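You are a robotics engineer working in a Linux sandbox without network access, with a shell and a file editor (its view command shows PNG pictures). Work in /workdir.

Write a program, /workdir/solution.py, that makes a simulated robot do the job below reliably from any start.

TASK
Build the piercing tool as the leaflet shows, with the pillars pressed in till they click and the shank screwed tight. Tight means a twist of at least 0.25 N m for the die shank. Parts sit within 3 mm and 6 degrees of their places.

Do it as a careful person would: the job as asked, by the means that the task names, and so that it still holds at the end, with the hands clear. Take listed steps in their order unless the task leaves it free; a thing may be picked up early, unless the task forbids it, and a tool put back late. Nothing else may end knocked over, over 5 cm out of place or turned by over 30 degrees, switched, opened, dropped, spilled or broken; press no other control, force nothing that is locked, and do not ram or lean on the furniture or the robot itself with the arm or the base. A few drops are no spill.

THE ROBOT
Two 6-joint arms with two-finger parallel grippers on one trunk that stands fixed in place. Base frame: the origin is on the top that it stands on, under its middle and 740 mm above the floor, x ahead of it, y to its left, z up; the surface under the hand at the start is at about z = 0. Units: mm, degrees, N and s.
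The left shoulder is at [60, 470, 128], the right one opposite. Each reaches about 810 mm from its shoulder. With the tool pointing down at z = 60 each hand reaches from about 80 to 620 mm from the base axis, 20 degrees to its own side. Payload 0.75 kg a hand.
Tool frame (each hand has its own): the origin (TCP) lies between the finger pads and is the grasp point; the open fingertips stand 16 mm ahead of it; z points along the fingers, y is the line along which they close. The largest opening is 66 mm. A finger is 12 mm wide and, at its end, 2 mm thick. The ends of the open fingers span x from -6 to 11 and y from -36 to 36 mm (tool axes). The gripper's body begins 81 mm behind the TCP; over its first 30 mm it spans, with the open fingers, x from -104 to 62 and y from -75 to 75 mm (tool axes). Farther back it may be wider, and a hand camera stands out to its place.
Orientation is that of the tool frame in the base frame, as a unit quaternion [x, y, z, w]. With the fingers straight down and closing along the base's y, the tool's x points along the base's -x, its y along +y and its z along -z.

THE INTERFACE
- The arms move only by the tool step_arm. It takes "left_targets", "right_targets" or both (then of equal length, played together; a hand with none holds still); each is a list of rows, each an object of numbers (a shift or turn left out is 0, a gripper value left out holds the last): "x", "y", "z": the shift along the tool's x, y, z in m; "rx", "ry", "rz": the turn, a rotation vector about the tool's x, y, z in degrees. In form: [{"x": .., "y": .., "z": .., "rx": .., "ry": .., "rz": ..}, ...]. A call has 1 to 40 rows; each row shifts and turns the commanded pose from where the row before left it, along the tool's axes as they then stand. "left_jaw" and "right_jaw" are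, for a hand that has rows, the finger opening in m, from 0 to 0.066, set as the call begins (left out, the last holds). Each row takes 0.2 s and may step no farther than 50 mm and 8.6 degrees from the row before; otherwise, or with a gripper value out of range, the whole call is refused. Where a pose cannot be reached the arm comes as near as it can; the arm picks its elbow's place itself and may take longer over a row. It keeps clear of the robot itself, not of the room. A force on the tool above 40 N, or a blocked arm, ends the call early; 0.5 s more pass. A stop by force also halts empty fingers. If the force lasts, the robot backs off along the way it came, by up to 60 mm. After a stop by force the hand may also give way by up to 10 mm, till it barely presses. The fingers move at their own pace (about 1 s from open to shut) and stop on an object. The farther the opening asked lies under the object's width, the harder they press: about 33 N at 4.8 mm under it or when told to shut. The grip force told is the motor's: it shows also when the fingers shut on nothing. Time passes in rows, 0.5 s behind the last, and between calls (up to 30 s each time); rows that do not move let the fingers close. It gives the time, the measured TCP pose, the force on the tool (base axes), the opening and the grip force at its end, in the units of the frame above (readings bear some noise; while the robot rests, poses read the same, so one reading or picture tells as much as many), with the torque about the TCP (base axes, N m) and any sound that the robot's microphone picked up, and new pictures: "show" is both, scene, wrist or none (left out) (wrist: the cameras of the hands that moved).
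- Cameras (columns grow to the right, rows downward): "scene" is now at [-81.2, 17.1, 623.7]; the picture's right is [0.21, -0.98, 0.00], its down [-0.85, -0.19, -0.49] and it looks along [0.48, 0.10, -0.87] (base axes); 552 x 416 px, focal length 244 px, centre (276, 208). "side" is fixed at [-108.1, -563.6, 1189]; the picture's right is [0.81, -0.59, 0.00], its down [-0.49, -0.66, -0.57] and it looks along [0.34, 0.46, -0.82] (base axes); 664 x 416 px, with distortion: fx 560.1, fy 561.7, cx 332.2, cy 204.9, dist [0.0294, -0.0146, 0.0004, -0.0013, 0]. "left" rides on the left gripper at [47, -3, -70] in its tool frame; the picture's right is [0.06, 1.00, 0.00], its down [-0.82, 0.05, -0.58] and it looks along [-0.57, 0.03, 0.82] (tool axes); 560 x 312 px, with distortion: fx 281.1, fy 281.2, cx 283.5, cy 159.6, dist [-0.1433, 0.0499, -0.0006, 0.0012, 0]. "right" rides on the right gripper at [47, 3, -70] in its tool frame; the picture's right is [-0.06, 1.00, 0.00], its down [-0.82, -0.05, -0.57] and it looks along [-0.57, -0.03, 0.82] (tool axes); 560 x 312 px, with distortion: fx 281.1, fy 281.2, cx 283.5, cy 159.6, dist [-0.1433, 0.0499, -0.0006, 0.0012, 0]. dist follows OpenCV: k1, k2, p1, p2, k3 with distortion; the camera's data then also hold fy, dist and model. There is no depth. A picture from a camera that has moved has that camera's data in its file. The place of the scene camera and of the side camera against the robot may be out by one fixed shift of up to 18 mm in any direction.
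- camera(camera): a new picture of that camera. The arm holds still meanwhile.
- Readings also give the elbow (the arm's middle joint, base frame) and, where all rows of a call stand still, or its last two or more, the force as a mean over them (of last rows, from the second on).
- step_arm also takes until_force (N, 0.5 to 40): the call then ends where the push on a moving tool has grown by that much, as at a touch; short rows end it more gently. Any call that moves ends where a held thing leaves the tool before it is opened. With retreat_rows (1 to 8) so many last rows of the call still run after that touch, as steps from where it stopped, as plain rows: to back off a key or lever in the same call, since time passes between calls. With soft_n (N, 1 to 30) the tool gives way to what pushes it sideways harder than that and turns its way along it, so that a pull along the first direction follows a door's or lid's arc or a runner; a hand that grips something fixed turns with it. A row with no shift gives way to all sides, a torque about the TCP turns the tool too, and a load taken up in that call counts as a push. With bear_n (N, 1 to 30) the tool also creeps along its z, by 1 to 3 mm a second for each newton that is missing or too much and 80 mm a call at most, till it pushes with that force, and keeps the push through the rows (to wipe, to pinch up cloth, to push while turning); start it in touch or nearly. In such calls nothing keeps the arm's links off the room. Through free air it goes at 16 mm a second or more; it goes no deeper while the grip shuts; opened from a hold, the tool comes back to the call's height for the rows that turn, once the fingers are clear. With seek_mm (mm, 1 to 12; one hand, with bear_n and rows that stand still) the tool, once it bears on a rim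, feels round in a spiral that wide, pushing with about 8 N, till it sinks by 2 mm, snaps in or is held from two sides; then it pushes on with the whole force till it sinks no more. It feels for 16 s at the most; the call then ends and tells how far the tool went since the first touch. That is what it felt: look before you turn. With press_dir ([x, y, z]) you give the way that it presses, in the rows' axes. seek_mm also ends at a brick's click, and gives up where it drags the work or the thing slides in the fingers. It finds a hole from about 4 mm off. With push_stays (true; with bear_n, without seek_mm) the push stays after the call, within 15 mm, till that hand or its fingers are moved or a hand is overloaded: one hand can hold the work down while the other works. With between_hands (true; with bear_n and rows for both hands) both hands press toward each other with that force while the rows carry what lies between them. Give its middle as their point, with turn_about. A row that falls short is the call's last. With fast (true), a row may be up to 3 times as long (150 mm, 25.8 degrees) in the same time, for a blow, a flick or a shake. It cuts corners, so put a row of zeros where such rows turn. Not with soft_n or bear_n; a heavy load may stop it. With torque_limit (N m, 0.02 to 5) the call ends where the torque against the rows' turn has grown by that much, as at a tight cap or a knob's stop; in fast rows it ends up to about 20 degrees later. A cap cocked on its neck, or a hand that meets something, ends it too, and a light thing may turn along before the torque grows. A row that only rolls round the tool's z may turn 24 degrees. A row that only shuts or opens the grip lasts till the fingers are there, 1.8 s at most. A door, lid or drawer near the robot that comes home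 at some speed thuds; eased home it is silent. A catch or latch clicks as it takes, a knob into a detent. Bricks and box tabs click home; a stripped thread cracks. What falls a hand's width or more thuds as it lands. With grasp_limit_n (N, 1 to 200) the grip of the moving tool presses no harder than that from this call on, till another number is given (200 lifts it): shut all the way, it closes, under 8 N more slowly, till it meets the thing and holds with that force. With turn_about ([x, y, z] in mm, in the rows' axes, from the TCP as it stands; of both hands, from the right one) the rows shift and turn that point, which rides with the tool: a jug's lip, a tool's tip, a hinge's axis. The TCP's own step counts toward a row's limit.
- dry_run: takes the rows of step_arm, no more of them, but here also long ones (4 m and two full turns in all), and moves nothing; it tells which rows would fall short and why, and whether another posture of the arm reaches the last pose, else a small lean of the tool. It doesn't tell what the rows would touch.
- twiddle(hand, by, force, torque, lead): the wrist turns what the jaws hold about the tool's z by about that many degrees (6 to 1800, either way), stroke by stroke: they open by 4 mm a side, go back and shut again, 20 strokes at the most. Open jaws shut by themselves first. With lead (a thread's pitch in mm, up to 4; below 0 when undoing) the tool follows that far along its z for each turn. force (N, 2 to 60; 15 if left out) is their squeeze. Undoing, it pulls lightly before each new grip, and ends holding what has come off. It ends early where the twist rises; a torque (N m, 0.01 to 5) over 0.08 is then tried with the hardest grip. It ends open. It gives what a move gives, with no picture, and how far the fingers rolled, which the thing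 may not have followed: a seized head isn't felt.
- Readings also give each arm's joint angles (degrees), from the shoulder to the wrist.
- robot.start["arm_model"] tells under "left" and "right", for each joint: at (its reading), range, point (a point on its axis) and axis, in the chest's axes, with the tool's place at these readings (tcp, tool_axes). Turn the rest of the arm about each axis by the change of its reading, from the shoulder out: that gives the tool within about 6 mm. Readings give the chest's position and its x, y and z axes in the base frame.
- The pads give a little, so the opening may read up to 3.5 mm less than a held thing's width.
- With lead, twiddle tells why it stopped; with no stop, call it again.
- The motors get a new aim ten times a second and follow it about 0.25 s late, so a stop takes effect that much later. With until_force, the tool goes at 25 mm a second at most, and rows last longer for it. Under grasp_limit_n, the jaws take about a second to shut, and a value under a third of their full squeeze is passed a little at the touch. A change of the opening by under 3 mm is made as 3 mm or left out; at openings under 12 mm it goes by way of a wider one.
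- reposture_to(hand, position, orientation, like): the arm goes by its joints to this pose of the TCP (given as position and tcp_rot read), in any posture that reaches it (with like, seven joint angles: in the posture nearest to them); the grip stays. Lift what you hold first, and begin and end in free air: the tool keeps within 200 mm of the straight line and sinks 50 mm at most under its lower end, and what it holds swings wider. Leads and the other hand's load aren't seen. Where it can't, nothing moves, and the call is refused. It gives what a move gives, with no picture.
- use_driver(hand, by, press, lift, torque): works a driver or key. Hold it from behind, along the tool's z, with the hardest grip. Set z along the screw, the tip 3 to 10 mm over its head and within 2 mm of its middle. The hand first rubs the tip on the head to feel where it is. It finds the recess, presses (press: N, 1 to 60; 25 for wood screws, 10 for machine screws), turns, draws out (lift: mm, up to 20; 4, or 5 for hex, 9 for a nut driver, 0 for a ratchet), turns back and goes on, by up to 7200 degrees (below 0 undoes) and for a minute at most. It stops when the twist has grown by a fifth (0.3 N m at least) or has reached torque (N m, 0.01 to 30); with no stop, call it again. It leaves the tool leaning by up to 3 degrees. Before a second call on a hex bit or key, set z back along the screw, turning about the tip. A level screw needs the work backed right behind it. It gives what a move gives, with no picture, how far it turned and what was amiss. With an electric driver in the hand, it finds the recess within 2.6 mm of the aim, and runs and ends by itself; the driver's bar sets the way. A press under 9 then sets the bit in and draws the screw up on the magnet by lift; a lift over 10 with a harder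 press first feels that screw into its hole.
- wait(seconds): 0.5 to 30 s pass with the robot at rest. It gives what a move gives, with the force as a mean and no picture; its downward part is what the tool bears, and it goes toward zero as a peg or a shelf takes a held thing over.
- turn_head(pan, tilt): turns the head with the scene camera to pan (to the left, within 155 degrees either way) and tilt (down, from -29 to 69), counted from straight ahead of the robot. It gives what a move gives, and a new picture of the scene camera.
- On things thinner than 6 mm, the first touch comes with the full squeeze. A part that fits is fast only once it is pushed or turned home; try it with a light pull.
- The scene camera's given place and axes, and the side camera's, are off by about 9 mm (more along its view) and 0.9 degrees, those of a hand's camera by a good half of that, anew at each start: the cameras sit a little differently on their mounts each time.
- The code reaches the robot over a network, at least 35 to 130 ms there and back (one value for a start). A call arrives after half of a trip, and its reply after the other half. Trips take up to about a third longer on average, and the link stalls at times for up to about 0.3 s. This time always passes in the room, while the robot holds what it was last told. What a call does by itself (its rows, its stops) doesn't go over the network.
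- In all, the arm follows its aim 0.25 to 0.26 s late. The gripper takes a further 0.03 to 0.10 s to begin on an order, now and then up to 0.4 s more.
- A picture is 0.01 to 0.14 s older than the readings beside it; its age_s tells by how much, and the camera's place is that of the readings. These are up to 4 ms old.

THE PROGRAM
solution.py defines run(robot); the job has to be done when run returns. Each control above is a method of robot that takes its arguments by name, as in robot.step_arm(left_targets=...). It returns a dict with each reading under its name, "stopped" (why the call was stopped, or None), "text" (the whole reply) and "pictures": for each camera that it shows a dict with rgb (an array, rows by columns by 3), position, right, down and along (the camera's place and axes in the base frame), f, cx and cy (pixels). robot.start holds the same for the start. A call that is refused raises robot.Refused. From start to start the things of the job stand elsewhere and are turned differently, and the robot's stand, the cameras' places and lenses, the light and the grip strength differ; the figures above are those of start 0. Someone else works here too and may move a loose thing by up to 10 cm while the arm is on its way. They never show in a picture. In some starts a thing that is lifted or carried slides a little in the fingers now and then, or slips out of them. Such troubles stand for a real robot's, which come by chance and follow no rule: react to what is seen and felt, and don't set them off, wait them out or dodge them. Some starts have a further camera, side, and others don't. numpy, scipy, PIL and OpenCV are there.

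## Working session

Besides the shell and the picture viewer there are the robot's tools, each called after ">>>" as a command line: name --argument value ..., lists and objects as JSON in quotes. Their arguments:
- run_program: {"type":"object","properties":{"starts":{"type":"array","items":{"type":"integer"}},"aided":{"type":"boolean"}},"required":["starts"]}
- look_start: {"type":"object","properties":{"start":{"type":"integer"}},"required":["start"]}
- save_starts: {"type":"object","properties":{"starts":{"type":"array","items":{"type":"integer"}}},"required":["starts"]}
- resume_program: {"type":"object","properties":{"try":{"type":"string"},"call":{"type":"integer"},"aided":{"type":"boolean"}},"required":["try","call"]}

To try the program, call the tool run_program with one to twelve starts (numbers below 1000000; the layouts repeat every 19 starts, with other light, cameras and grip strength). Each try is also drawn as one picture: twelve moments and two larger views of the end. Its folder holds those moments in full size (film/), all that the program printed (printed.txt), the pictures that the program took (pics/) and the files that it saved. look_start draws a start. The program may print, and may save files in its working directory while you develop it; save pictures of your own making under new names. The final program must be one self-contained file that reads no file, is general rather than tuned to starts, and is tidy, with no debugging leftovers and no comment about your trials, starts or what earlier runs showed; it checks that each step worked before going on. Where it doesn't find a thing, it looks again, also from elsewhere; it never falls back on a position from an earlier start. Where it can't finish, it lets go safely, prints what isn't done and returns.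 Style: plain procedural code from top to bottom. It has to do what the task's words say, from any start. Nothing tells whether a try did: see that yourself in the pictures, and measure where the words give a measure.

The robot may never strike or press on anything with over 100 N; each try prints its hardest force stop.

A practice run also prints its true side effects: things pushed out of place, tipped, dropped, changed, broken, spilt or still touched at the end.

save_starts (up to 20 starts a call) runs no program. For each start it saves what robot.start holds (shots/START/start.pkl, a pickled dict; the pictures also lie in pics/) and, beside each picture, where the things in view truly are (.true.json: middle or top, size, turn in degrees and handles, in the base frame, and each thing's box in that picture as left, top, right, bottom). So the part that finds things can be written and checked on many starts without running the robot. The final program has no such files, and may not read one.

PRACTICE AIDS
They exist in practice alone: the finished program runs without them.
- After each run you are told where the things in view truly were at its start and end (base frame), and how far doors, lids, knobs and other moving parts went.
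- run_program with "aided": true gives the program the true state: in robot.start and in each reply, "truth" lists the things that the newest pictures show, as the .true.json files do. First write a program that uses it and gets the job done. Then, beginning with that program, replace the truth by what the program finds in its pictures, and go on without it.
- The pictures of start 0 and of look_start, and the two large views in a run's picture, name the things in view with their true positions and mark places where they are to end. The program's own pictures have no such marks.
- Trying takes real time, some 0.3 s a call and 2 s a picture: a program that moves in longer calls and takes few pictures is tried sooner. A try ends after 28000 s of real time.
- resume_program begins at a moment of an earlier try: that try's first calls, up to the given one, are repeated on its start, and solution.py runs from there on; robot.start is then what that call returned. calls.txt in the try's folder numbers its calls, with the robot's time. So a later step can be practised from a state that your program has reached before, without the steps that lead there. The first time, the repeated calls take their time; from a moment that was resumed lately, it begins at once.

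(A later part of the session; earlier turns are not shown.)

```bash
cd /workdir; cat src/e_hands.py src/z_dbg.py src/t1.py; cat dev/build.sh; ls dev
```

```text
# ---------------------------------------------------------------- taking and fitting a part

def pick(arm, part, grip):
    shape = part.kind
    travel(arm, pose_of(part) @ grip @ shift(z=shape.tips - shape.height - 14), min(66, shape.width + 18))
    look(arm)
    glide(arm, pose_of(part) @ grip @ shift(z=-6), 6)
    look(arm)
    glide(arm, lenient(arm, pose_of(part) @ grip, GRIP_POINT), 2)
    settle(arm, pose_of(part) @ grip, GRIP_POINT, 1.0)
    relax(arm, 0, 4)
    hand_over(part, arm)
    arm.held = part
    loosen(part, [0.7, 0.7, 0.3, 1, 1, 0.1 if shape.round else 1])


def may_have_slipped(part, pivot, slide=0.3):
    """Allows for a held part having turned between the pads and slid along them."""
    slope = adjoint(inverse(part.pose) @ shift(*GRIP_POINT))
    spread = slope * [slide / 2, 0.05, slide, pivot / 6, pivot, pivot / 6]
    world.doubt[np.ix_(part.slot, part.slot)] += spread @ spread.T


def lift(arm, rise):
    arm.load = arm.held.kind.mass
    glide(arm, shift(z=rise) @ hand_pose(arm), 5, push=-1)
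    may_have_slipped(arm.held, 1)
    look(arm)


def on_shoe(part):
    return inverse(pose_of(world.shoe)) @ pose_of(part)


def holding_at(part, place, height):
    """The hand's pose with the held part's foot at a height over a place on the shoe."""
    return pose_of(world.shoe) @ place @ shift(z=height) @ inverse(part.pose)


def work(arm, place, way, push):
    """Moves the held part along its guide, upright. Returns how far it went down."""
    part = arm.held
    foot = on_shoe(part)
    here = shift(*foot[:2, 3] + np.clip(place[:2, 3] - foot[:2, 3], -0.4, 0.4)) @ about(Z, heading(place))
    goal = lenient(arm, holding_at(part, here, foot[Z, 3] - way), part.pose[:3, 3])
    glide(arm, goal, 3, rows=10 if abs(push) > 1 else 2, push=push, shake=0.8 * (abs(push) > 1))
    return foot[Z, 3] - on_shoe(part)[Z, 3]


def sink(arm, place, depth, most, stride):
    """Works the held part down to a depth with at most that force. Returns the height reached."""
    push = 1
    while True:
        left = on_shoe(arm.held)[Z, 3] - depth
        if left < 0.7 or push > most:
            return left + depth
        way = min(stride if push == 1 else 1.5, left)
        gained = work(arm, place, way, push)
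        if gained > 0.6 * way + push / 3 - 0.4:
            push = 1
        elif gained < 0.8 or push == 1:
            push += 3


HOPS = [(0, 0), (0, 0)] + [(reach * np.cos(angle), reach * np.sin(angle))
                           for reach, count in ((1.0, 5), (2.0, 7))
                           for angle in np.arange(count) * 4 * np.pi / count]


def thread(arm, place, mouth):
    """Sets the held part into its guide; where it lands on the rim, it hops and tries again."""
    part = arm.held
    for hop in HOPS[:7]:
        target = shift(*hop) @ place
        glide(arm, holding_at(part, target, mouth + 9), 4)
        look(arm)
        glide(arm, lenient(arm, holding_at(part, target, mouth + 4), part.pose[:3, 3]), 2)
        settle(arm, holding_at(part, target, mouth + 4), part.pose[:3, 3], 0.8, 2)
        glide(arm, lenient(arm, holding_at(part, target, mouth - 1.5), part.pose[:3, 3]), 2, push=0)
        height = sink(arm, place, mouth - 6, 4, 2)
        if height < mouth - 0.8:
            height = sink(arm, place, mouth - 6, 10, 2)
        if height < mouth - 4:
            return
        for pull in (3, 6, 9):
            if on_shoe(part)[Z, 3] < mouth + 2:
                work(arm, place, -3, -pull)
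        may_have_slipped(part, 3)
        look(arm)
    raise Trouble(f'the {part.name} does not go on')


def let_go(arm):
    part = arm.held
    hand_over(part, world.shoe)
    arm.held, arm.load = None, 0.0
    relax(arm, min(66, part.kind.width + 9), 4)

# ================================================================ development only
import pickle, time
np.set_printoptions(suppress=True, precision=2, linewidth=200)
NAMES = {'die shoe':'shoe','die block':'block','stripper bridge':'bridge','punch plate':'plate','dowel pin':'dowel','die button':'button','die spring':'spring','pillar bush':'bush','piercing punch':'punch','die shank':'shank','guide pillar':'pillar'}
def truth_poses(truth):
    out = [(NAMES[t['name']], shift(*t['centre'][:2], t['foot_top_z'][0]) @ about(Z, t['yaw'])) for t in truth]
    d = [t for t in truth if t['name'] == 'dowel pin']
    T = shift(*np.mean([t['centre'][:2] for t in d], 0), 0) @ about(Z, d[0]['yaw'] + 90)
    return out + [('rack', T), ('pillar', T @ shift(48, -23, 6))]
def from_truth(truth, noise=0.0, doubt=2.0):
    rng = np.random.default_rng(1)
    for name, T in truth_poses(truth):
        part = [p for p in world.parts if p.name == name and p.pose is None][0]
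        T = T @ twist(noise * rng.standard_normal(6) * [1, 1, 0, 0, 0, 1])
        if name in ('dowel', 'pillar'): put(part, None, T, [doubt, doubt, 0.2, 1, 1, 0.1])
        else: put(part, None, T, [doubt, doubt, 0.05, 0.03, 0.03, 0.1 if part.kind.round else doubt])
def overlay(arm, view, zoom=2):
    im = cv2.resize((255 * (np.clip(view.image[:, :, ::-1] - 12, 0, 255) / 255.) ** 0.7).astype(np.uint8), None, fx=zoom, fy=zoom, interpolation=cv2.INTER_CUBIC)
    m = cv2.resize(view.free, None, fx=zoom, fy=zoom, interpolation=cv2.INTER_NEAREST)
    cv2.drawContours(im, cv2.findContours(m, cv2.RETR_LIST, cv2.CHAIN_APPROX_NONE)[0], -1, (120, 60, 0), 1)
    into = inverse(hand_pose(arm) @ arm.camera)
    P = [(p, into @ pose_of(p)) for p in placed_parts()]
    for p, T in P:
        e = visible_edges(view, p.kind, T, [(o.kind, U) for o, U in P if o is not p])
        if not len(e): continue
        u = project(view, carry(T, e[:, :3]))
        for q in u: cv2.circle(im, tuple((((q + .5) * zoom - .5) * 8).round().astype(int)), 8, (0, 0, 255) if was_seen(p) else (255, 0, 255), -1, cv2.LINE_AA, 3)
        if p.fit is not None: cv2.putText(im, '%.2f' % p.fit.share, tuple((u.max(0) * zoom).astype(int)), 0, 0.4, (255, 255, 0))
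    return im
def fits():
    return ' '.join('%s:%.2f/%.1f/%.1f' % (p.name, p.fit.share, p.fit.spread, p.fit.surprise) for p in world.parts if p.fit is not None)

DBG = Record(log=[], n=0, truth=None)
def log(*a):
    with open('log.txt', 'a') as f: print(' '.join(' '.join(map(str, a)).split()).replace('[ ', '[').replace(' ]', ']'), file=f)
class Spy:
    def __init__(self, robot): self.robot = robot; self.start = robot.start; self.Refused = robot.Refused
    def __getattr__(self, name):
        def call(**kw):
            r = getattr(self.robot, name)(**kw); DBG.n += 1
            if r.get('truth'): DBG.truth = r['truth']
            extra = {k: v for k, v in r.items() if not any(k.startswith(p) for p in ('left_', 'right_', 'chest', 'head pan', 'left joints', 'right joints')) and k not in ('time', 'text', 'pictures', 'truth') and v}
            if extra: log('   !', DBG.n, name, extra)
            DBG.log.append(dict(n=DBG.n, call=name, kw=kw, r={k: v for k, v in r.items() if k != 'pictures'}))
            return r
        return call
class _P(pickle.Pickler):
    def persistent_id(self, o): return 'R' if o is Record else None
class _U(pickle.Unpickler):
    def persistent_load(self, o): return Record
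def snapshot(tag=''):
    log('SNAP', DBG.n, tag)
    with open('snap%d.pkl' % DBG.n, 'wb') as f: _P(f).dump(({k: v for k, v in world.__dict__.items() if k not in ('robot', 'reply')}, DBG.n, DBG.truth, getattr(DBG, 'shoe', None)))
def restore(robot):
    import glob, os
    if robot.start['time'] == 0: return False
    for line in open('/workdir/dev/resume.txt'):
        d, n = line.split()
        t = [float(l.split()[1]) for l in open('/workdir/runs/%s/calls.txt' % d) if l.split()[0] == n][0]
        if abs(t - robot.start['time']) < 0.11: break
    else: raise RuntimeError('no snapshot')
    w, DBG.n, DBG.truth, DBG.shoe = _U(open('/workdir/runs/%s/snap%s.pkl' % (d, n), 'rb')).load()
    world.__dict__.update(w); world.robot = Spy(robot); take_in(robot.start)
    for p in world.parts: p.kind = KINDS[p.name]
    return True
def true_on_shoe(part):
    """true foot place on the shoe (x, y, z), tilt, yaw of the nearest thing of that name"""
    c = carry(pose_of(part), [(0, 0, part.kind.height / 2)])[0]
    T = [t for t in DBG.truth or [] if NAMES.get(t['name']) == part.name]
    if not T or getattr(DBG, 'shoe', None) is None: return '?'
    t = min(T, key=lambda t: length(np.array(t['centre']) - c))
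    if length(np.array(t['centre']) - c) > 25: return '?'
    S = inverse(DBG.shoe); e = carry(inverse(pose_of(world.shoe)), [c])[0]
    return 'err %s z %.0f tilt %.0f/%.1f' % ((e - carry(S, [t['centre']])[0]).round(1), t['foot_top_z'][0], t['tilt'], lean(pose_of(part))) + ('' if part.kind.round else ' yaw %.1f/%.1f' % ((t['yaw'] - heading(DBG.shoe) + 90) % 180 - 90, (heading(on_shoe(part)) + 90) % 180 - 90))
_drive = drive
def drive(arm, path, jaw=None, rest=1, push=None, shake=0.0):
    a0 = arm.angles; done = _drive(arm, path, jaw, rest, push, shake)
    T = hand_pose(arm); R = about(Z, arm.angles[0])[:3, :3]; miss = (T[:3, 3] - hand_pose(arm, path[-1])[:3, 3]) @ R
    DBG.log[-1].update(arm=arm.name, q0=a0, goal=path[-1], path=np.array(path), q=arm.angles, aim=arm.aim, push=push, load=arm.load, held=arm.held and arm.held.name)
    more = ''
    if arm.held and length(on_shoe(arm.held)[:2, 3]) < 80: more = 'foot %s %s' % (on_shoe(arm.held)[:3, 3].round(1), true_on_shoe(arm.held))
    log('  ', DBG.n, arm.name[0], 'n%d' % len(path), '' if more else T[:3, 3].round(0), 'miss', miss.round(1), 'F', (arm.force @ R).round(0), 'w', arm.opening, '' if push is None else 'push %.1f' % push, more)
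    return done
_study = study
def study(arm, view):
    b = hand_pose(arm); _study(arm, view)
    log('  ', DBG.n, 'LOOK', arm.name[0], between(b, hand_pose(arm)).round(1), true_on_shoe(arm.held) if arm.held else '', fits())
    im = overlay(arm, view, 1.5); cv2.putText(im, '%d %s' % (DBG.n, getattr(DBG, 'tag', '')), (5, 455), 0, 0.7, (0, 255, 255), 2)
    cv2.imwrite('o%04d.jpg' % DBG.n, im)
def truth_of(name):
    return [(t['centre'], t['foot_top_z'], t['tilt'], t['yaw']) for t in DBG.truth or [] if NAMES.get(t['name']) == name]
def dump(): pickle.dump(DBG.log, open('log.pkl', 'wb'))
def aided_start(robot):
    set_up(Spy(robot)); DBG.truth = robot.start['truth']
    for arm in world.arms:
        arm.camera = find_fingers(arm, robot.start['pictures'][arm.name])[0]
        take_aim(arm)
    from_truth(robot.start['truth'], 1.0, 3.0); DBG.shoe = [T for n, T in truth_poses(robot.start['truth']) if n == 'shoe'][0]
    R = world.rack.pose
    world.clutter = [(kind([rod(45, 0, 60), rod(28, 60, 300)], []), shift(-5, 0)),
                     (kind([slab(50, 900, 0, 400)], []), shift(R[X, 3] + 235, 0) @ about(Y, 15) @ shift(z=-20)),
                     (kind([slab(70, 250, 0, 100)], []), R @ shift(30, -420))]
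    s = world.shoe.pose[:3, 3]
    for arm in world.arms: park(arm)
    for arm in world.arms:
        for k, (d, z, turn) in enumerate(((90, 230, 0), (60, 170, 40), (140, 200, -40))):
            v = s[:2] - arm.shoulder[:2, 3]; r = min(length(v) - d, 480); p = arm.shoulder[:2, 3] + v / length(v) * r
            travel(arm, over(arm, *p, z, 10, turn)); look(arm)
        park(arm)
STEPS = [('dowel', 32, 12, 10, 24), ('dowel', -32, -12, 10, 24), ('block', 0, 0, 24, 60),
         ('button', 15, 0, 24, 40), ('button', -15, 0, 24, 40), ('bridge', 0, 0, 40, 52),
         ('pillar', 64, 0, 4, 24), ('pillar', -64, 0, 4, 24)]
def cheat(part):
    T = [T for n, T in truth_poses2(DBG.truth) if n == part.name and all(length(T[:3, 3] - pose_of(o)[:3, 3]) > 10 for o in world.parts if o is not part and o.name == n)]
    if T and part.name not in ('dowel', 'pillar'):
        T = min(T, key=lambda T: length(T[:3, 3] - pose_of(part)[:3, 3]))
        if length(T[:2, 3] - pose_of(part)[:2, 3]) > 6:
            log('CHEAT moved', part.name); put(part, None, T, [2, 2, 0.05, 0.03, 0.03, 0.1 if part.kind.round else 2]); return True
def truth_poses2(truth): return [(NAMES[t['name']], shift(*t['centre'][:2], t['foot_top_z'][0]) @ about(Z, t['yaw'])) for t in truth]
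def run(robot):
    try:
        if not restore(robot): aided_start(robot); world.step = 0
        while world.step < len(STEPS):
            snapshot(str(STEPS[world.step]))
            name, x, y, z, mouth = STEPS[world.step]
            DBG.tag = name
            low = z + {'button': 1.5, 'punch': 0.5}.get(name, 0); out = 26 if name in ('dowel', 'pillar') else 15
            while True:
                moves = [(best_move(p, pose_of(p), pose_of(world.shoe) @ shift(x, y, low), out, mouth + 14 - low), p) for p in world.parts if p.name == name and not p.built]
                m, part = min(moves, key=lambda a: a[0].cost)
                log('====', name, m.__dict__.get('tilt'), m.cost)
                arm = m.arm
                for other in world.arms:
                    if other is not arm: park(other)
                travel(arm, pose_of(part) @ m.grip @ shift(z=part.kind.tips - part.kind.height - 50)); look(arm)
                take_in(world.robot.step_arm(**{arm.name + '_targets': [{}]}, show='scene'))
                if not cheat(part): break
            pick(arm, part, m.grip); log('closed', arm.opening)
            p0 = part.pose; lift(arm, out); log('lifted', between(p0, part.pose), arm.opening)
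            place = shift(x, y) @ about(Z, m.turn)
            travel(arm, holding_at(part, place, mouth + 18)); look(arm)
            thread(arm, place, mouth)
            log('threaded')
            sink(arm, place, low, 10, 6)
            if name == 'pillar':
                for push in (14, 18, 22, 26, 30, 34):
                    work(arm, place, 0.5, push)
                    if 'click' in world.reply['text']: log('CLICK', world.reply['text'][-300:]); break
            let_go(arm)
            put(part, world.shoe, place @ shift(z=part.pose[Z, 3] - 0.5), [0.25, 0.25, 3, 1, 1, 0.3])
            glide(arm, hand_pose(arm) @ shift(z=part.kind.tips - part.kind.height - 20), 8); look(arm)
            log('placed', on_shoe(part)[:3, 3], true_on_shoe(part)); part.built = True
            world.step += 1
        snapshot('end')
    finally:
        dump()
#!/bin/bash
# usage: build.sh files...   (names in src without .py)
cd /workdir/src; for f in "$@"; do cat $f.py; done > /workdir/solution.py; python -m py_compile /workdir/solution.py
build.sh
e1.py
f1.py
f2.py
geo.py
h1.py
h2.py
h3.py
h4.py
h5.py
h6.py
kin.py
lib0.py
m1.pkl
m1.py
m2.pkl
m2.py
m3.py
plot.py
t.py
vis0.py
```

```bash
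cd /workdir; ls runs; ls runs/018_start0 | head -80; cat runs/018_start0/log.txt | cut -c1-220 | head -150
```

```text
002_start1
003_start3
004_start3
005_start3
006_start0
006_start3
007_start0
008_start1
009_start1
010_start2
011_start0
012_start0
013_start0
013_start1
013_start2
014_start0
014_start1
015_start0
016_start0
016_start1
017_start0
017_start1
017_start2
017_start4
018_start0
018_start1
018_start2
018_start4
018_start5
018_start7
calls.txt
film
film.png
log.pkl
log.txt
o0006.jpg
o0008.jpg
o0010.jpg
o0013.jpg
o0015.jpg
o0017.jpg
o0020.jpg
o0023.jpg
o0025.jpg
o0030.jpg
o0032.jpg
o0034.jpg
o0044.jpg
o0047.jpg
o0050.jpg
o0052.jpg
o0059.jpg
o0061.jpg
o0063.jpg
o0078.jpg
o0080.jpg
o0083.jpg
o0085.jpg
o0089.jpg
o0091.jpg
o0093.jpg
o0108.jpg
o0110.jpg
o0128.jpg
pics
printed.txt
snap128.pkl
snap18.pkl
snap44.pkl
snap78.pkl
solution.py
3 l n16 [320. 430. 260.] miss [0.6 -0.4 -0.5] F [2. -1. 1.] w 66.1
4 r n12 [320. -429. 260.] miss [0.2 0.6 0.3] F [2. 1. 1.] w 66.1
5 l n15 [305. 143. 228.] miss [-0.1 0.3 -1.9] F [-3. 0. -2.] w 66.1
6 LOOK l [3.6 4.8 2.5 -0.2 2.9 0.8] shoe:0.93/21.6/1.4 rack:0.90/2.7/0.2 bridge:0.83/4.8/0.4 plate:0.92/4.8/1.3 dowel:0.83/2.3/0.9 pillar:0.89/2.4/0.3 spring:1.00/4.0/0.4 bush:0.73/1.7/0.7 dowel:0.86/2.0/0.5 button:0.77/
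7 l n12 [323. 119. 170.] miss [-0.1 0.8 0.4] F [0. 0. 1.] w 66.1
8 LOOK l [-0.8 1.3 0. 0.1 -0.1 -0.1] shoe:1.00/2.0/1.3 rack:1.00/0.8/1.1 bridge:0.91/0.7/0.7 dowel:0.81/0.5/0.3 button:0.77/4.1/0.5 dowel:0.95/0.6/0.3 bush:0.65/0.4/0.9 punch:0.97/2.4/0.4
9 l n21 [276. 184. 201.] miss [-0.2 1.4 1.1] F [3. -0. 1.] w 66.1
10 LOOK l [0.3 0.5 0.4 0.2 0.1 -0.] shoe:0.98/1.7/0.9 rack:0.95/0.3/0.8 plate:0.82/0.5/1.1 dowel:0.79/0.2/0.1 pillar:0.77/0.4/0.2 spring:1.00/0.4/0.3 bush:0.65/0.3/0.4 punch:0.95/1.7/0.5 dowel:0.77/0.2/0.2 button:0.92/0.
11 l n20 [321. 430. 260.] miss [0.8 -0.3 0.2] F [2. -0. 1.] w 66.1
12 r n18 [293. -50. 228.] miss [0.7 -0.8 -1.7] F [-4. 0. -2.] w 66.1
13 LOOK r [3.5 -4.4 1. 0.8 1.8 -2.] shoe:0.99/21.0/1.4 rack:0.94/0.5/1.1 block:0.95/2.8/1.0 bridge:0.95/0.5/0.8 dowel:0.54/0.5/0.5 button:0.84/0.2/0.5 pillar:0.87/0.8/1.5 spring:1.00/0.4/0.4 pillar:0.86/1.0/1.2 bush:0.68
14 r n11 [292. -50. 170.] miss [-0.4 -0.1 0.2] F [1. 0. 1.] w 66.1
15 LOOK r [-0.2 -0.8 -0.2 -0.1 -0.2 0.] shoe:0.99/1.7/1.0 rack:0.86/0.5/0.4 block:0.92/0.5/1.2 bridge:1.00/0.3/0.1 plate:1.00/0.8/1.6 shank:0.86/1.3/1.5 button:0.89/0.2/0.6 pillar:0.60/1.0/0.8 spring:1.00/0.3/0.7 spring:
16 r n20 [290. -53. 198.] miss [-1.4 0. -1.9] F [0. -0. -2.] w 66.1
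17 LOOK r [-0.3 0.4 0.6 0.2 0. 0.1] shoe:0.99/1.5/0.6 rack:0.97/0.4/1.2 dowel:0.65/0.3/0.3 pillar:0.87/0.4/0.5 spring:0.99/0.5/0.8 bush:0.78/0.8/2.4 dowel:0.73/0.5/0.6 button:0.74/0.5/2.1 pillar:0.80/0.4/0.4 spring:1.00/
18 r n18 [321. -430. 260.] miss [0.6 0.2 0.1] F [2. 0. 1.] w 66.1
SNAP 18 ('dowel', 32, 12, 10, 24)
==== dowel 8 0.7793333448335323
19 r n17 [343. -114. 121.] miss [-1.2 -0.8 -0.9] F [-3. 0. -1.] w 66.1
20 LOOK r [-0.5 0.3 0.3 0.1 0. -0.] shoe:0.93/2.0/0.4 rack:0.90/0.7/1.3 dowel:0.79/0.5/0.4 pillar:0.76/0.6/0.9 bush:0.79/0.8/0.9 dowel:0.79/0.6/0.2 button:0.87/0.5/1.6 pillar:0.80/0.7/0.8 bush:0.87/0.3/0.3 punch:0.97/0.3
22 r n4 [347. -110. 87.] miss [0.2 1. 0.4] F [1. 0. 1.] w 28.0
23 LOOK r [-0.3 0.1 0.2 0. -0. 0.1] shoe:0.97/1.1/0.5 rack:0.90/0.7/0.9 pillar:0.67/0.7/0.8 bush:0.84/0.7/0.8 dowel:0.89/0.6/0.6 button:0.88/0.5/0.7 pillar:0.69/0.8/0.7
24 r n6 [352. -107. 59.] miss [1.4 0.4 1.5] F [1. 1. 1.] w 28.0
25 LOOK r [0.2 -0.1 -0.1 -0. 0. -0.1] shoe:0.96/1.2/0.6 rack:0.94/0.8/0.5 pillar:0.88/0.6/0.4 dowel:0.83/0.7/0.6 button:0.80/0.7/0.4
26 r n5 [353. -108. 53.] miss [0.6 -0.5 1.2] F [0. -0. 2.] w 28.0
27 r n2 [353. -108. 52.] miss [0.4 -0.6 0.3] F [0. -0. 1.] w 28.0
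closed 8.8
29 r n7 [352. -109. 77.] miss [-0.2 0.4 -0.9] F [-1. 1. -2.] w 8.8 push -1.0
30 LOOK r [-0. 0.2 0.1 -0. -0. -0.] err [-0.1 2.4 0.3] z 31 tilt 1/0.8 shoe:0.93/0.9/0.3 rack:0.86/0.6/0.8 bush:0.74/0.6/0.2 dowel:0.93/3.0/0.9 button:0.89/0.5/0.7
lifted [0.28 0.18 0.03 -0.42 0.6 0.] 8.8
31 r n23 miss [1.1 1.5 1.1] F [-4. 0. -0.] w 8.8 foot [30.2 11.1 43.1] err [-0.1 1. 0.1] z 43 tilt 0/0.2
32 LOOK r [-0.5 0.3 -0.5 -0. 0.1 0.] err [-0.6 0.9 0.6] z 43 tilt 0/0.2 shoe:0.96/3.2/0.8 spring:0.85/0.8/0.6 dowel:0.66/0.7/0.2 bush:0.77/0.8/1.2
33 r n4 miss [-0.5 -2.7 -0.4] F [6. 0. -1.] w 8.8 foot [33.5 14.2 32.6] err [-0.6 0.8 0.6] z 32 tilt 0/0.2
34 LOOK r [0.1 0. 0.1 0. 0.1 -0.1] err [-0.5 0.8 0.6] z 32 tilt 0/0.1 shoe:0.94/0.8/0.6 spring:0.76/0.7/1.0 dowel:0.70/0.6/0.4 bush:0.85/0.6/0.8
35 r n4 miss [-0.2 0.7 -1.4] F [-2. 0. -0.] w 8.8 foot [32. 11.3 26.6] err [0.6 0.1 0.6] z 26 tilt 0/0.1
36 r n2 miss [-1.2 0.1 -2.8] F [-7. -0. -1.] w 8.8 foot [33.4 11.2 25.2] err [-0.1 -0. 0.2] z 25 tilt 1/0.6
37 r n3 miss [0. -0.1 -1.5] F [-3. -1. -1.] w 8.8 foot [32.2 12. 26.5] err [-0.2 -0.1 0.5] z 26 tilt 1/0.5
38 r n3 miss [0.8 -0.5 0.8] F [6. -0. 1.] w 8.8 push 0.0 foot [31.4 12.8 23.3] err [0.1 0.6 0.3] z 23 tilt 0/0.2
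39 r n2 miss [-0.4 0.3 -1.2] F [5. 1. 0.] w 8.8 push 1.0 foot [32. 12. 20.1] err [-0.3 0.8 0.1] z 20 tilt 0/0.1
40 r n2 miss [-0.2 0.3 -4.1] F [4. 1. 0.] w 8.8 push 1.0 foot [32.2 11.6 14.] err [-0.2 0.4 0.] z 14 tilt 0/0.3
threaded
41 r n3 miss [-0.6 0.2 0.4] F [0. 1. 4.] w 8.8 push 1.0 foot [32.6 11.4 10.4] err [0.1 0.2 0.4] z 10 tilt 0/0.5
43 r n7 [362. 34. 92.] miss [-1.2 -0.4 -5.] F [1. 0. -1.] w 18.5
44 LOOK r [-0.1 0.1 -0. -0. -0. 0.1] shoe:0.75/0.7/0.9 spring:0.84/0.7/0.9 dowel:0.71/3.3/0.3 bush:0.82/0.5/1.1
placed [32.01 11.99 9.81] err [-0.2 0.6 -0.2] z 10 tilt 0/0.3
SNAP 44 ('dowel', -32, -12, 10, 24)
==== dowel 16 1.4634232311193736
45 r n26 [320. -430. 261.] miss [0.1 -0.1 1.1] F [2. 0. 1.] w 18.5
46 l n23 [341. -49. 119.] miss [0.6 0.5 -1.3] F [-4. 0. -0.] w 66.1
47 LOOK l [-0.3 0.1 0.9 -0. -0.1 0.1] rack:0.99/3.1/1.1 dowel:0.83/0.5/0.3 pillar:0.72/0.7/0.3 bush:0.77/0.5/0.6 button:0.72/0.2/0.3 pillar:0.88/0.5/0.6 bush:0.73/0.5/0.5
49 l n4 [348. -57. 88.] miss [0.8 0.6 2.3] F [0. 0. 1.] w 28.0
50 LOOK l [-0.2 -0.2 0. 0. 0. -0.1] rack:0.97/0.9/1.0 dowel:0.84/0.6/0.1 bush:0.85/0.4/0.2 pillar:0.62/0.6/0.4 bush:0.78/0.5/1.0
51 l n7 [352. -62. 57.] miss [-0.7 -0.2 -0.6] F [-3. -0. -0.] w 28.0
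52 LOOK l [-0.3 0.4 -0.1 0. 0. -0.] rack:0.91/1.1/1.1 dowel:0.78/0.7/0.6 bush:0.81/0.4/0.3 pillar:0.97/0.5/0.9 bush:0.90/0.6/0.9
53 l n4 [354. -64. 53.] miss [1.2 0.5 0.3] F [-2. 0. 0.] w 28.0
54 l n2 [353. -63. 49.] miss [-0.3 0.2 -2.8] F [6. 0. -1.] w 28.0
55 l n2 [353. -62. 52.] miss [-1.2 -0. -0.6] F [-0. 0. -2.] w 28.0
56 l n2 [353. -64. 52.] miss [0.3 -0.4 -0.2] F [-3. 0. -1.] w 28.0
closed 8.4
58 l n7 [354. -64. 76.] miss [-0.2 0.4 -1.6] F [1. 1. -3.] w 8.4 push -1.0
59 LOOK l [0.2 -0.3 0.2 0. -0. 0.1] err [-0.2 1. -0.2] z 31 tilt 1/1.0 rack:0.96/0.8/1.4 dowel:0.79/2.8/1.5 pillar:0.69/0.7/0.8 bush:0.78/0.6/0.9
lifted [0.94 0.95 0.14 0.72 -0.05 -0.01] 8.4
60 l n25 miss [-1.3 0.2 -1.3] F [-1. 0. 1.] w 8.4 foot [-33.4 -12.7 40.7] err [-0. -0.4 0.7] z 40 tilt 1/0.3
61 LOOK l [-0.5 0.3 -0.2 -0.1 -0. -0.] err [0.2 0.3 0.9] z 40 tilt 1/0.3 shoe:0.95/2.1/0.8 dowel:0.84/0.8/0.8 bush:0.95/0.5/0.3
62 l n3 miss [0.9 -0.2 0.6] F [-1. -0. 1.] w 8.4 foot [-31. -11.4 33.6] err [0.2 -0.3 0.6] z 33 tilt 0/0.2
63 LOOK l [-0. -0.1 -0. -0. 0. -0.] err [0.2 -0.4 0.4] z 33 tilt 0/0.1 shoe:0.96/0.7/0.5 dowel:0.90/0.6/0.3 bush:0.94/0.4/0.3
64 l n4 miss [0.4 -0. 1.3] F [0. -1. 1.] w 8.4 foot [-31.6 -11.7 29.3] err [0.6 -0.4 0.3] z 29 tilt 0/0.3
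65 l n5 miss [-0.2 0.2 0.5] F [0. -1. 2.] w 8.4 push 0.0 foot [-32.3 -12. 23.] err [-0.1 -0.7 1.] z 22 tilt 0/0.3
66 l n2 miss [0.2 -0.2 0.8] F [0. -0. 7.] w 8.4 push 1.0 foot [-31.5 -11.9 21.7] err [0.5 0.3 0.7] z 21 tilt 0/0.6
67 l n2 miss [0.2 -0.2 1.9] F [-1. -1. 8.] w 8.4 push 1.0 foot [-31.5 -11.9 21.6] err [0.5 0.3 0.6] z 21 tilt 0/0.6
68 l n10 miss [-1. -0.2 0.1] F [-1. -2. 6.] w 8.4 push 4.0 foot [-32.4 -13. 20.3] err [-0.4 -0.6 0.3] z 20 tilt 1/0.5
69 l n10 miss [-1.7 0.2 0.] F [-1. -1. 5.] w 8.4 push 4.0 foot [-33.4 -13.8 18.8] err [-0.3 -1.2 0.8] z 18 tilt 3/0.5
70 l n10 miss [-0.6 -0.1 0.7] F [-1. 0. 8.] w 8.4 push 4.0 foot [-33.2 -13.8 18.7] err [-0.2 -1.4 0.7] z 18 tilt 3/0.5
threaded
71 l n4 miss [0.9 0.2 5.7] F [-4. 0. 10.] w 8.4 push 1.0 foot [-32. -12.4 18.4] err [-0.1 -0.2 0.4] z 18 tilt 1/0.8
72 l n10 miss [-1.1 -0.3 1.2] F [-1. 0. 9.] w 8.4 push 4.0 foot [-32.5 -12.9 18.1] err [-0.5 -0.7 0.1] z 18 tilt 2/0.5
73 l n10 miss [-0.9 0.1 1.] F [0. -2. 13.] w 8.4 push 7.0 foot [-32.8 -13.1 17.7] err [0.2 -0.7 -0.4] z 17 tilt 2/0.6
74 l n10 miss [-3.3 -0.6 -0.2] F [-1. 0. 15.] w 8.4 push 10.0 foot [-34.7 -15.6 16.] err [-0.6 -2. -0.] z 16 tilt 7/0.5
75 l n10 miss [-0.7 -0.1 1.3] F [3. 0. 15.] w 8.4 push 10.0 foot [-34.7 -15.8 15.8] err [-0.7 -1.2 -0.2] z 16 tilt 7/0.5
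77 l n7 [336. 119. 91.] miss [-1.7 0. -2.4] F [-0. 1. -2.] w 19.6
78 LOOK l [0.1 0. 0.1 0. 0.1 0.] shoe:0.98/0.8/0.5 dowel:0.62/3.8/1.8 bush:0.76/0.4/0.6
placed [-31.99 -12.11 11.36] err [1.8 1. -4.6] z 16 tilt 7/1.1
SNAP 78 ('block', 0, 0, 24, 60)
==== block 0 2.1820070724459626
79 l n11 [145. 208. 84.] miss [0.8 1. 2.3] F [3. 0. -0.] w 19.6
80 LOOK l [0.9 1.3 1.3 -0.1 -0. 0.] shoe:0.96/1.9/0.7 block:0.94/2.2/2.1 spring:0.97/0.7/0.5
82 l n4 [143. 208. 45.] miss [-0.1 -1. -0.1] F [0. 0. 1.] w 65.8
83 LOOK l [-0.3 -0.1 0.1 0. -0. 0.] block:0.90/1.4/0.7 spring:1.00/0.6/0.4 spring:0.91/0.8/0.3
84 l n5 [143. 208. 24.] miss [0.3 -0.4 -1.] F [1. 0. 1.] w 65.8
85 LOOK l [0.1 0.2 -0.1 0. -0. -0.] block:0.92/1.3/0.7 spring:0.97/0.6/0.4
86 l n4 [144. 208. 19.] miss [0.5 0.3 0.] F [1. -1. 1.] w 65.8
closed 49.7
88 l n4 [144. 209. 32.] miss [-0.9 0.5 -1.3] F [1. -1. -7.] w 49.7 push -1.0
89 LOOK l [0. -0.2 0.1 0. 0. 0.1] err [0.6 -1. -0.2] z 14 tilt 0/0.3 yaw 58.0/58.4 block:0.83/2.9/0.5 spring:0.95/1.1/1.0 spring:1.00/0.7/0.8
lifted [0.34 -0.02 0.02 0.15 0.08 0.06] 49.7
90 l n23 miss [-0.7 -0.1 -1.3] F [-5. -0. -5.] w 49.7 foot [-0.5 -0.6 76.7] err [0.4 0.4 -0.3] z 77 tilt 0/0.3 yaw 0.0/0.3
91 LOOK l [0.3 -0.2 -0.1 -0. 0. -0.3] err [0.2 0.3 -0.1] z 77 tilt 0/0.3 yaw 0.0/0.6 rack:1.00/1.6/0.5 block:0.79/0.7/0.5 pillar:0.98/0.4/0.2 spring:0.95/1.1/0.4 punch:0.97/0.5/0.8 bush:0.89/0.6/0.7
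92 l n3 miss [1.3 -0.5 1.7] F [1. -0. -3.] w 49.7 foot [1.5 0.5 70.7] err [0.5 -0.6 -0.3] z 71 tilt 0/0.4 yaw -1.0/0.1
93 LOOK l [0.2 0.1 0. 0. 0. -0.] err [0.3 0.4 -0.5] z 71 tilt 0/0.4 yaw -1.0/0.1 rack:1.00/0.4/0.6 block:0.76/0.6/0.3 pillar:0.99/0.4/0.3 spring:0.92/0.7/1.1 punch:0.94/0.4/0.4 bush:0.83/0.4/0.6
94 l n5 miss [0.8 -0.3 1.8] F [1. -0. 2.] w 49.7 foot [0.9 0.3 65.8] err [-0.2 0.2 -0.2] z 66 tilt 0/0.4 yaw -1.0/-0.2
95 l n2 miss [1.4 -0.2 -0.3] F [4. -0. 2.] w 50.0 foot [1.2 0.8 63.7] err [0.2 0.7 -1.3] z 62 tilt 3/0.5 yaw 0.0/-0.2
96 l n2 miss [0.7 0.2 -0.] F [4. -1. -5.] w 49.7 foot [0.4 0.6 64.] err [-0.6 0.5 -1.] z 62 tilt 3/0.4 yaw 0.0/-0.2
97 l n4 miss [1.3 -0.3 4.2] F [0. 0. 3.] w 49.7 push 0.0 foot [1.2 0.6 62.7] err [0.2 0.5 -1.3] z 60 tilt 5/0.6 yaw 0.0/-0.2
98 l n2 miss [0.5 0.1 1.8] F [1. -1. 2.] w 49.7 push 1.0 foot [1.2 0.6 62.5] err [0.2 0.5 -1.5] z 60 tilt 5/0.6 yaw 0.0/-0.3
99 l n10 miss [-1.8 -1.5 -2.6] F [-1. 0. 2.] w 49.7 push 4.0 foot [0.3 -2.2 58.5] err [0.1 -0.2 -1.5] z 53 tilt 9/0.1 yaw 0.0/-0.2
100 l n2 miss [-0.1 -0.4 1.8] F [-1. -1. 2.] w 49.7 push 1.0 foot [0.2 -2.2 58.3] err [0. -0.2 -1.7] z 53 tilt 10/0.1 yaw 0.0/-0.3
101 l n10 miss [1. 0.6 1.3] F [1. -1. 3.] w 49.7 push 4.0 foot [0.4 -0.7 58.] err [0.3 0.3 -1.] z 52 tilt 10/0.1 yaw 0.0/-0.2
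102 l n2 miss [0.1 -0.5 2.] F [1. -1. 5.] w 49.7 push 1.0 foot [0.4 -0.5 58.] err [0.3 0.4 -1.] z 52 tilt 10/0.2 yaw 0.0/-0.2
103 l n10 miss [0.8 -0. 1.4] F [3. -1. 10.] w 49.7 push 4.0 foot [0.7 0.4 57.8] err [-0.3 0.3 -1.2] z 52 tilt 10/0.4 yaw 0.0/-0.3
104 l n10 miss [0.1 -1.2 0.6] F [2. -2. 8.] w 49.7 push 7.0 foot [1.2 -0.8 56.9] err [0.1 0.1 -2.1] z 51 tilt 10/0.5 yaw 0.0/-0.4
105 l n10 miss [0.4 -0.4 1.2] F [2. -1. 10.] w 49.7 push 7.0 foot [1.4 -0.5 56.6] err [0.3 0.4 -1.4] z 51 tilt 10/0.5 yaw 0.0/-0.3
106 l n10 miss [-0.2 -1.2 1.2] F [1. -1. 10.] w 49.7 push 10.0 foot [1.7 -1.2 56.3] err [-0.5 -0.4 -1.7] z 51 tilt 10/0.5 yaw 0.0/-0.3
107 l n11 miss [1.3 1.5 4.3] F [1. -1. -6.] w 49.7 push -3.0 foot [1.5 1.3 63.6] err [0.4 0.1 -1.4] z 58 tilt 10/1.0 yaw 0.0/-0.3
108 LOOK l [-0.1 -0.2 -0.1 0. -0. 0.1] err [-0.4 -0.2 -0.9] z 58 tilt 10/8.4 yaw 0.0/0.4 rack:1.00/0.5/1.5 block:0.69/2.1/3.4 pillar:0.96/0.4/0.1 spring:0.87/0.8/0.5 punch:0.97/0.3/0.3 bush:0.87/0.4/0.6
109 l n4 miss [0.4 -1.8 -0.9] F [4. -0. -5.] w 49.7 foot [1.5 -1.2 68.1] err [0.5 -0.2 -0.9] z 68 tilt 1/0.4 yaw 0.0/0.3
110 LOOK l [-0.4 0.1 -0.1 0.1 0.1 0.] err [0.3 -0.1 -0.7] z 68 tilt 1/0.4 yaw 0.0/0.2 rack:1.00/0.9/0.3 block:0.66/0.7/0.8 pillar:0.90/0.4/0.1 spring:0.92/1.0/0.1 bush:0.82/0.4/1.0 punch:0.97/0.3/0.3 button:0.83/0.2/0.2 
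111 l n4 miss [0.5 -1.2 1.] F [0. 0. -4.] w 49.7 foot [1.3 -0.6 65.] err [0.2 0.4 -1.] z 65 tilt 1/0.4 yaw 0.0/0.2
112 l n2 miss [-0.4 -0.3 -0.5] F [2. -1. -4.] w 49.7 foot [-0.1 -0.6 63.5] err [-0.1 -0.5 -0.5] z 64 tilt 1/0.7 yaw 0.0/0.4
113 l n4 miss [0.2 -0.4 3.3] F [-0. 1. 2.] w 49.7 push 0.0 foot [0.5 -0.2 61.8] err [0.5 -0.1 -1.2] z 61 tilt 2/0.7 yaw 0.0/0.6
114 l n2 miss [0.2 -0.4 1.8] F [2. 1. 2.] w 49.7 push 1.0 foot [0.6 -0.2 61.6] err [0.6 -0.1 -1.4] z 61 tilt 3/0.7 yaw 0.0/0.4
115 l n10 miss [-2.1 -0.5 -2.7] F [1. -1. 2.] w 49.7 push 4.0 foot [-1.1 -1.8 57.4] err [-0.2 0.3 -1.6] z 54 tilt 7/0.4 yaw -1.0/-0.1
116 l n2 miss [-0.6 -0. 1.8] F [-2. -0. 0.] w 49.7 push 1.0 foot [-1.1 -1.8 57.2] err [-0.2 0.3 -1.8] z 53 tilt 8/0.4 yaw -1.0/-0.1
117 l n10 miss [-0.1 -0.3 1.] F [0. -1. 6.] w 49.7 push 4.0 foot [-0.6 -1.6 56.7] err [0.4 -0.5 -1.3] z 52 tilt 8/0.1 yaw -1.0/-0.4
118 l n2 miss [-0.5 0.1 2.] F [-2. 0. 3.] w 49.7 push 1.0 foot [-0.6 -1.5 56.7] err [0.3 -0.4 -1.3] z 52 tilt 8/0.2 yaw -1.0/-0.4
119 l n10 miss [-0.2 -0.4 1.3] F [-1. -1. 6.] w 49.7 push 4.0 foot [-0.1 -1.5 56.5] err [-0.2 -0.5 -1.5] z 52 tilt 8/0.2 yaw -1.0/-0.4
120 l n10 miss [0.6 0.3 1.1] F [1. -1. 9.] w 49.7 push 7.0 foot [0.2 -0.4 56.] err [0.2 -0.4 -2.] z 51 tilt 9/0.2 yaw -1.0/-0.4
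121 l n10 miss [-0.1 -0.9 1.2] F [-0. -2. 9.] w 49.7 push 10.0 foot [0.4 -0.6 55.7] err [0.4 0.3 -2.3] z 51 tilt 9/0.7 yaw -1.0/-0.5
threaded
122 l n4 miss [1.3 -0.4 6.2] F [-2. 0. 4.] w 49.7 push 1.0 foot [1.2 0.4 56.] err [0.3 0.3 -1.] z 51 tilt 9/0.6 yaw -1.0/-0.3
123 l n10 miss [0.4 -0.2 1.2] F [1. -1. 7.] w 49.7 push 4.0 foot [1.3 0.1 55.7] err [0.3 0. -1.3] z 50 tilt 9/0.4 yaw -1.0/-0.3
124 l n10 miss [0.7 0.1 1.] F [1. -2. 7.] w 49.7 push 7.0 foot [1.4 0.6 55.2] err [-0.5 -0.6 -1.8] z 50 tilt 9/0.6 yaw -1.0/-0.7
125 l n10 miss [0.3 -0.5 1.3] F [4. -2. 13.] w 49.7 push 10.0 foot [1.5 0.2 54.9] err [-0.5 -0.1 -2.1] z 50 tilt 9/0.7 yaw -1.0/-0.6
127 l n6 [357. 79. 99.] miss [-2.3 1.7 -1.2] F [-0. 0. -2.] w 58.8
128 LOOK l [0. 0.2 0.2 0.1 0. 0.1] shoe:0.83/0.8/0.6 rack:0.99/0.4/1.5 block:0.31/3.2/1.6 plate:0.92/0.6/0.9 pillar:0.93/0.3/0.2 spring:0.96/0.6/0.7 bush:0.79/0.3/1.3 punch:0.89/0.3/0.4 button:0.84/0.2/0.6 bush:0.83/0.4/
placed [0. 0. 54.45] err [-2. -0.1 -2.6] z 50 tilt 10/0.0 yaw -1.0/0.0
SNAP 128 ('button', 15, 0, 24, 40)
==== button None inf
```

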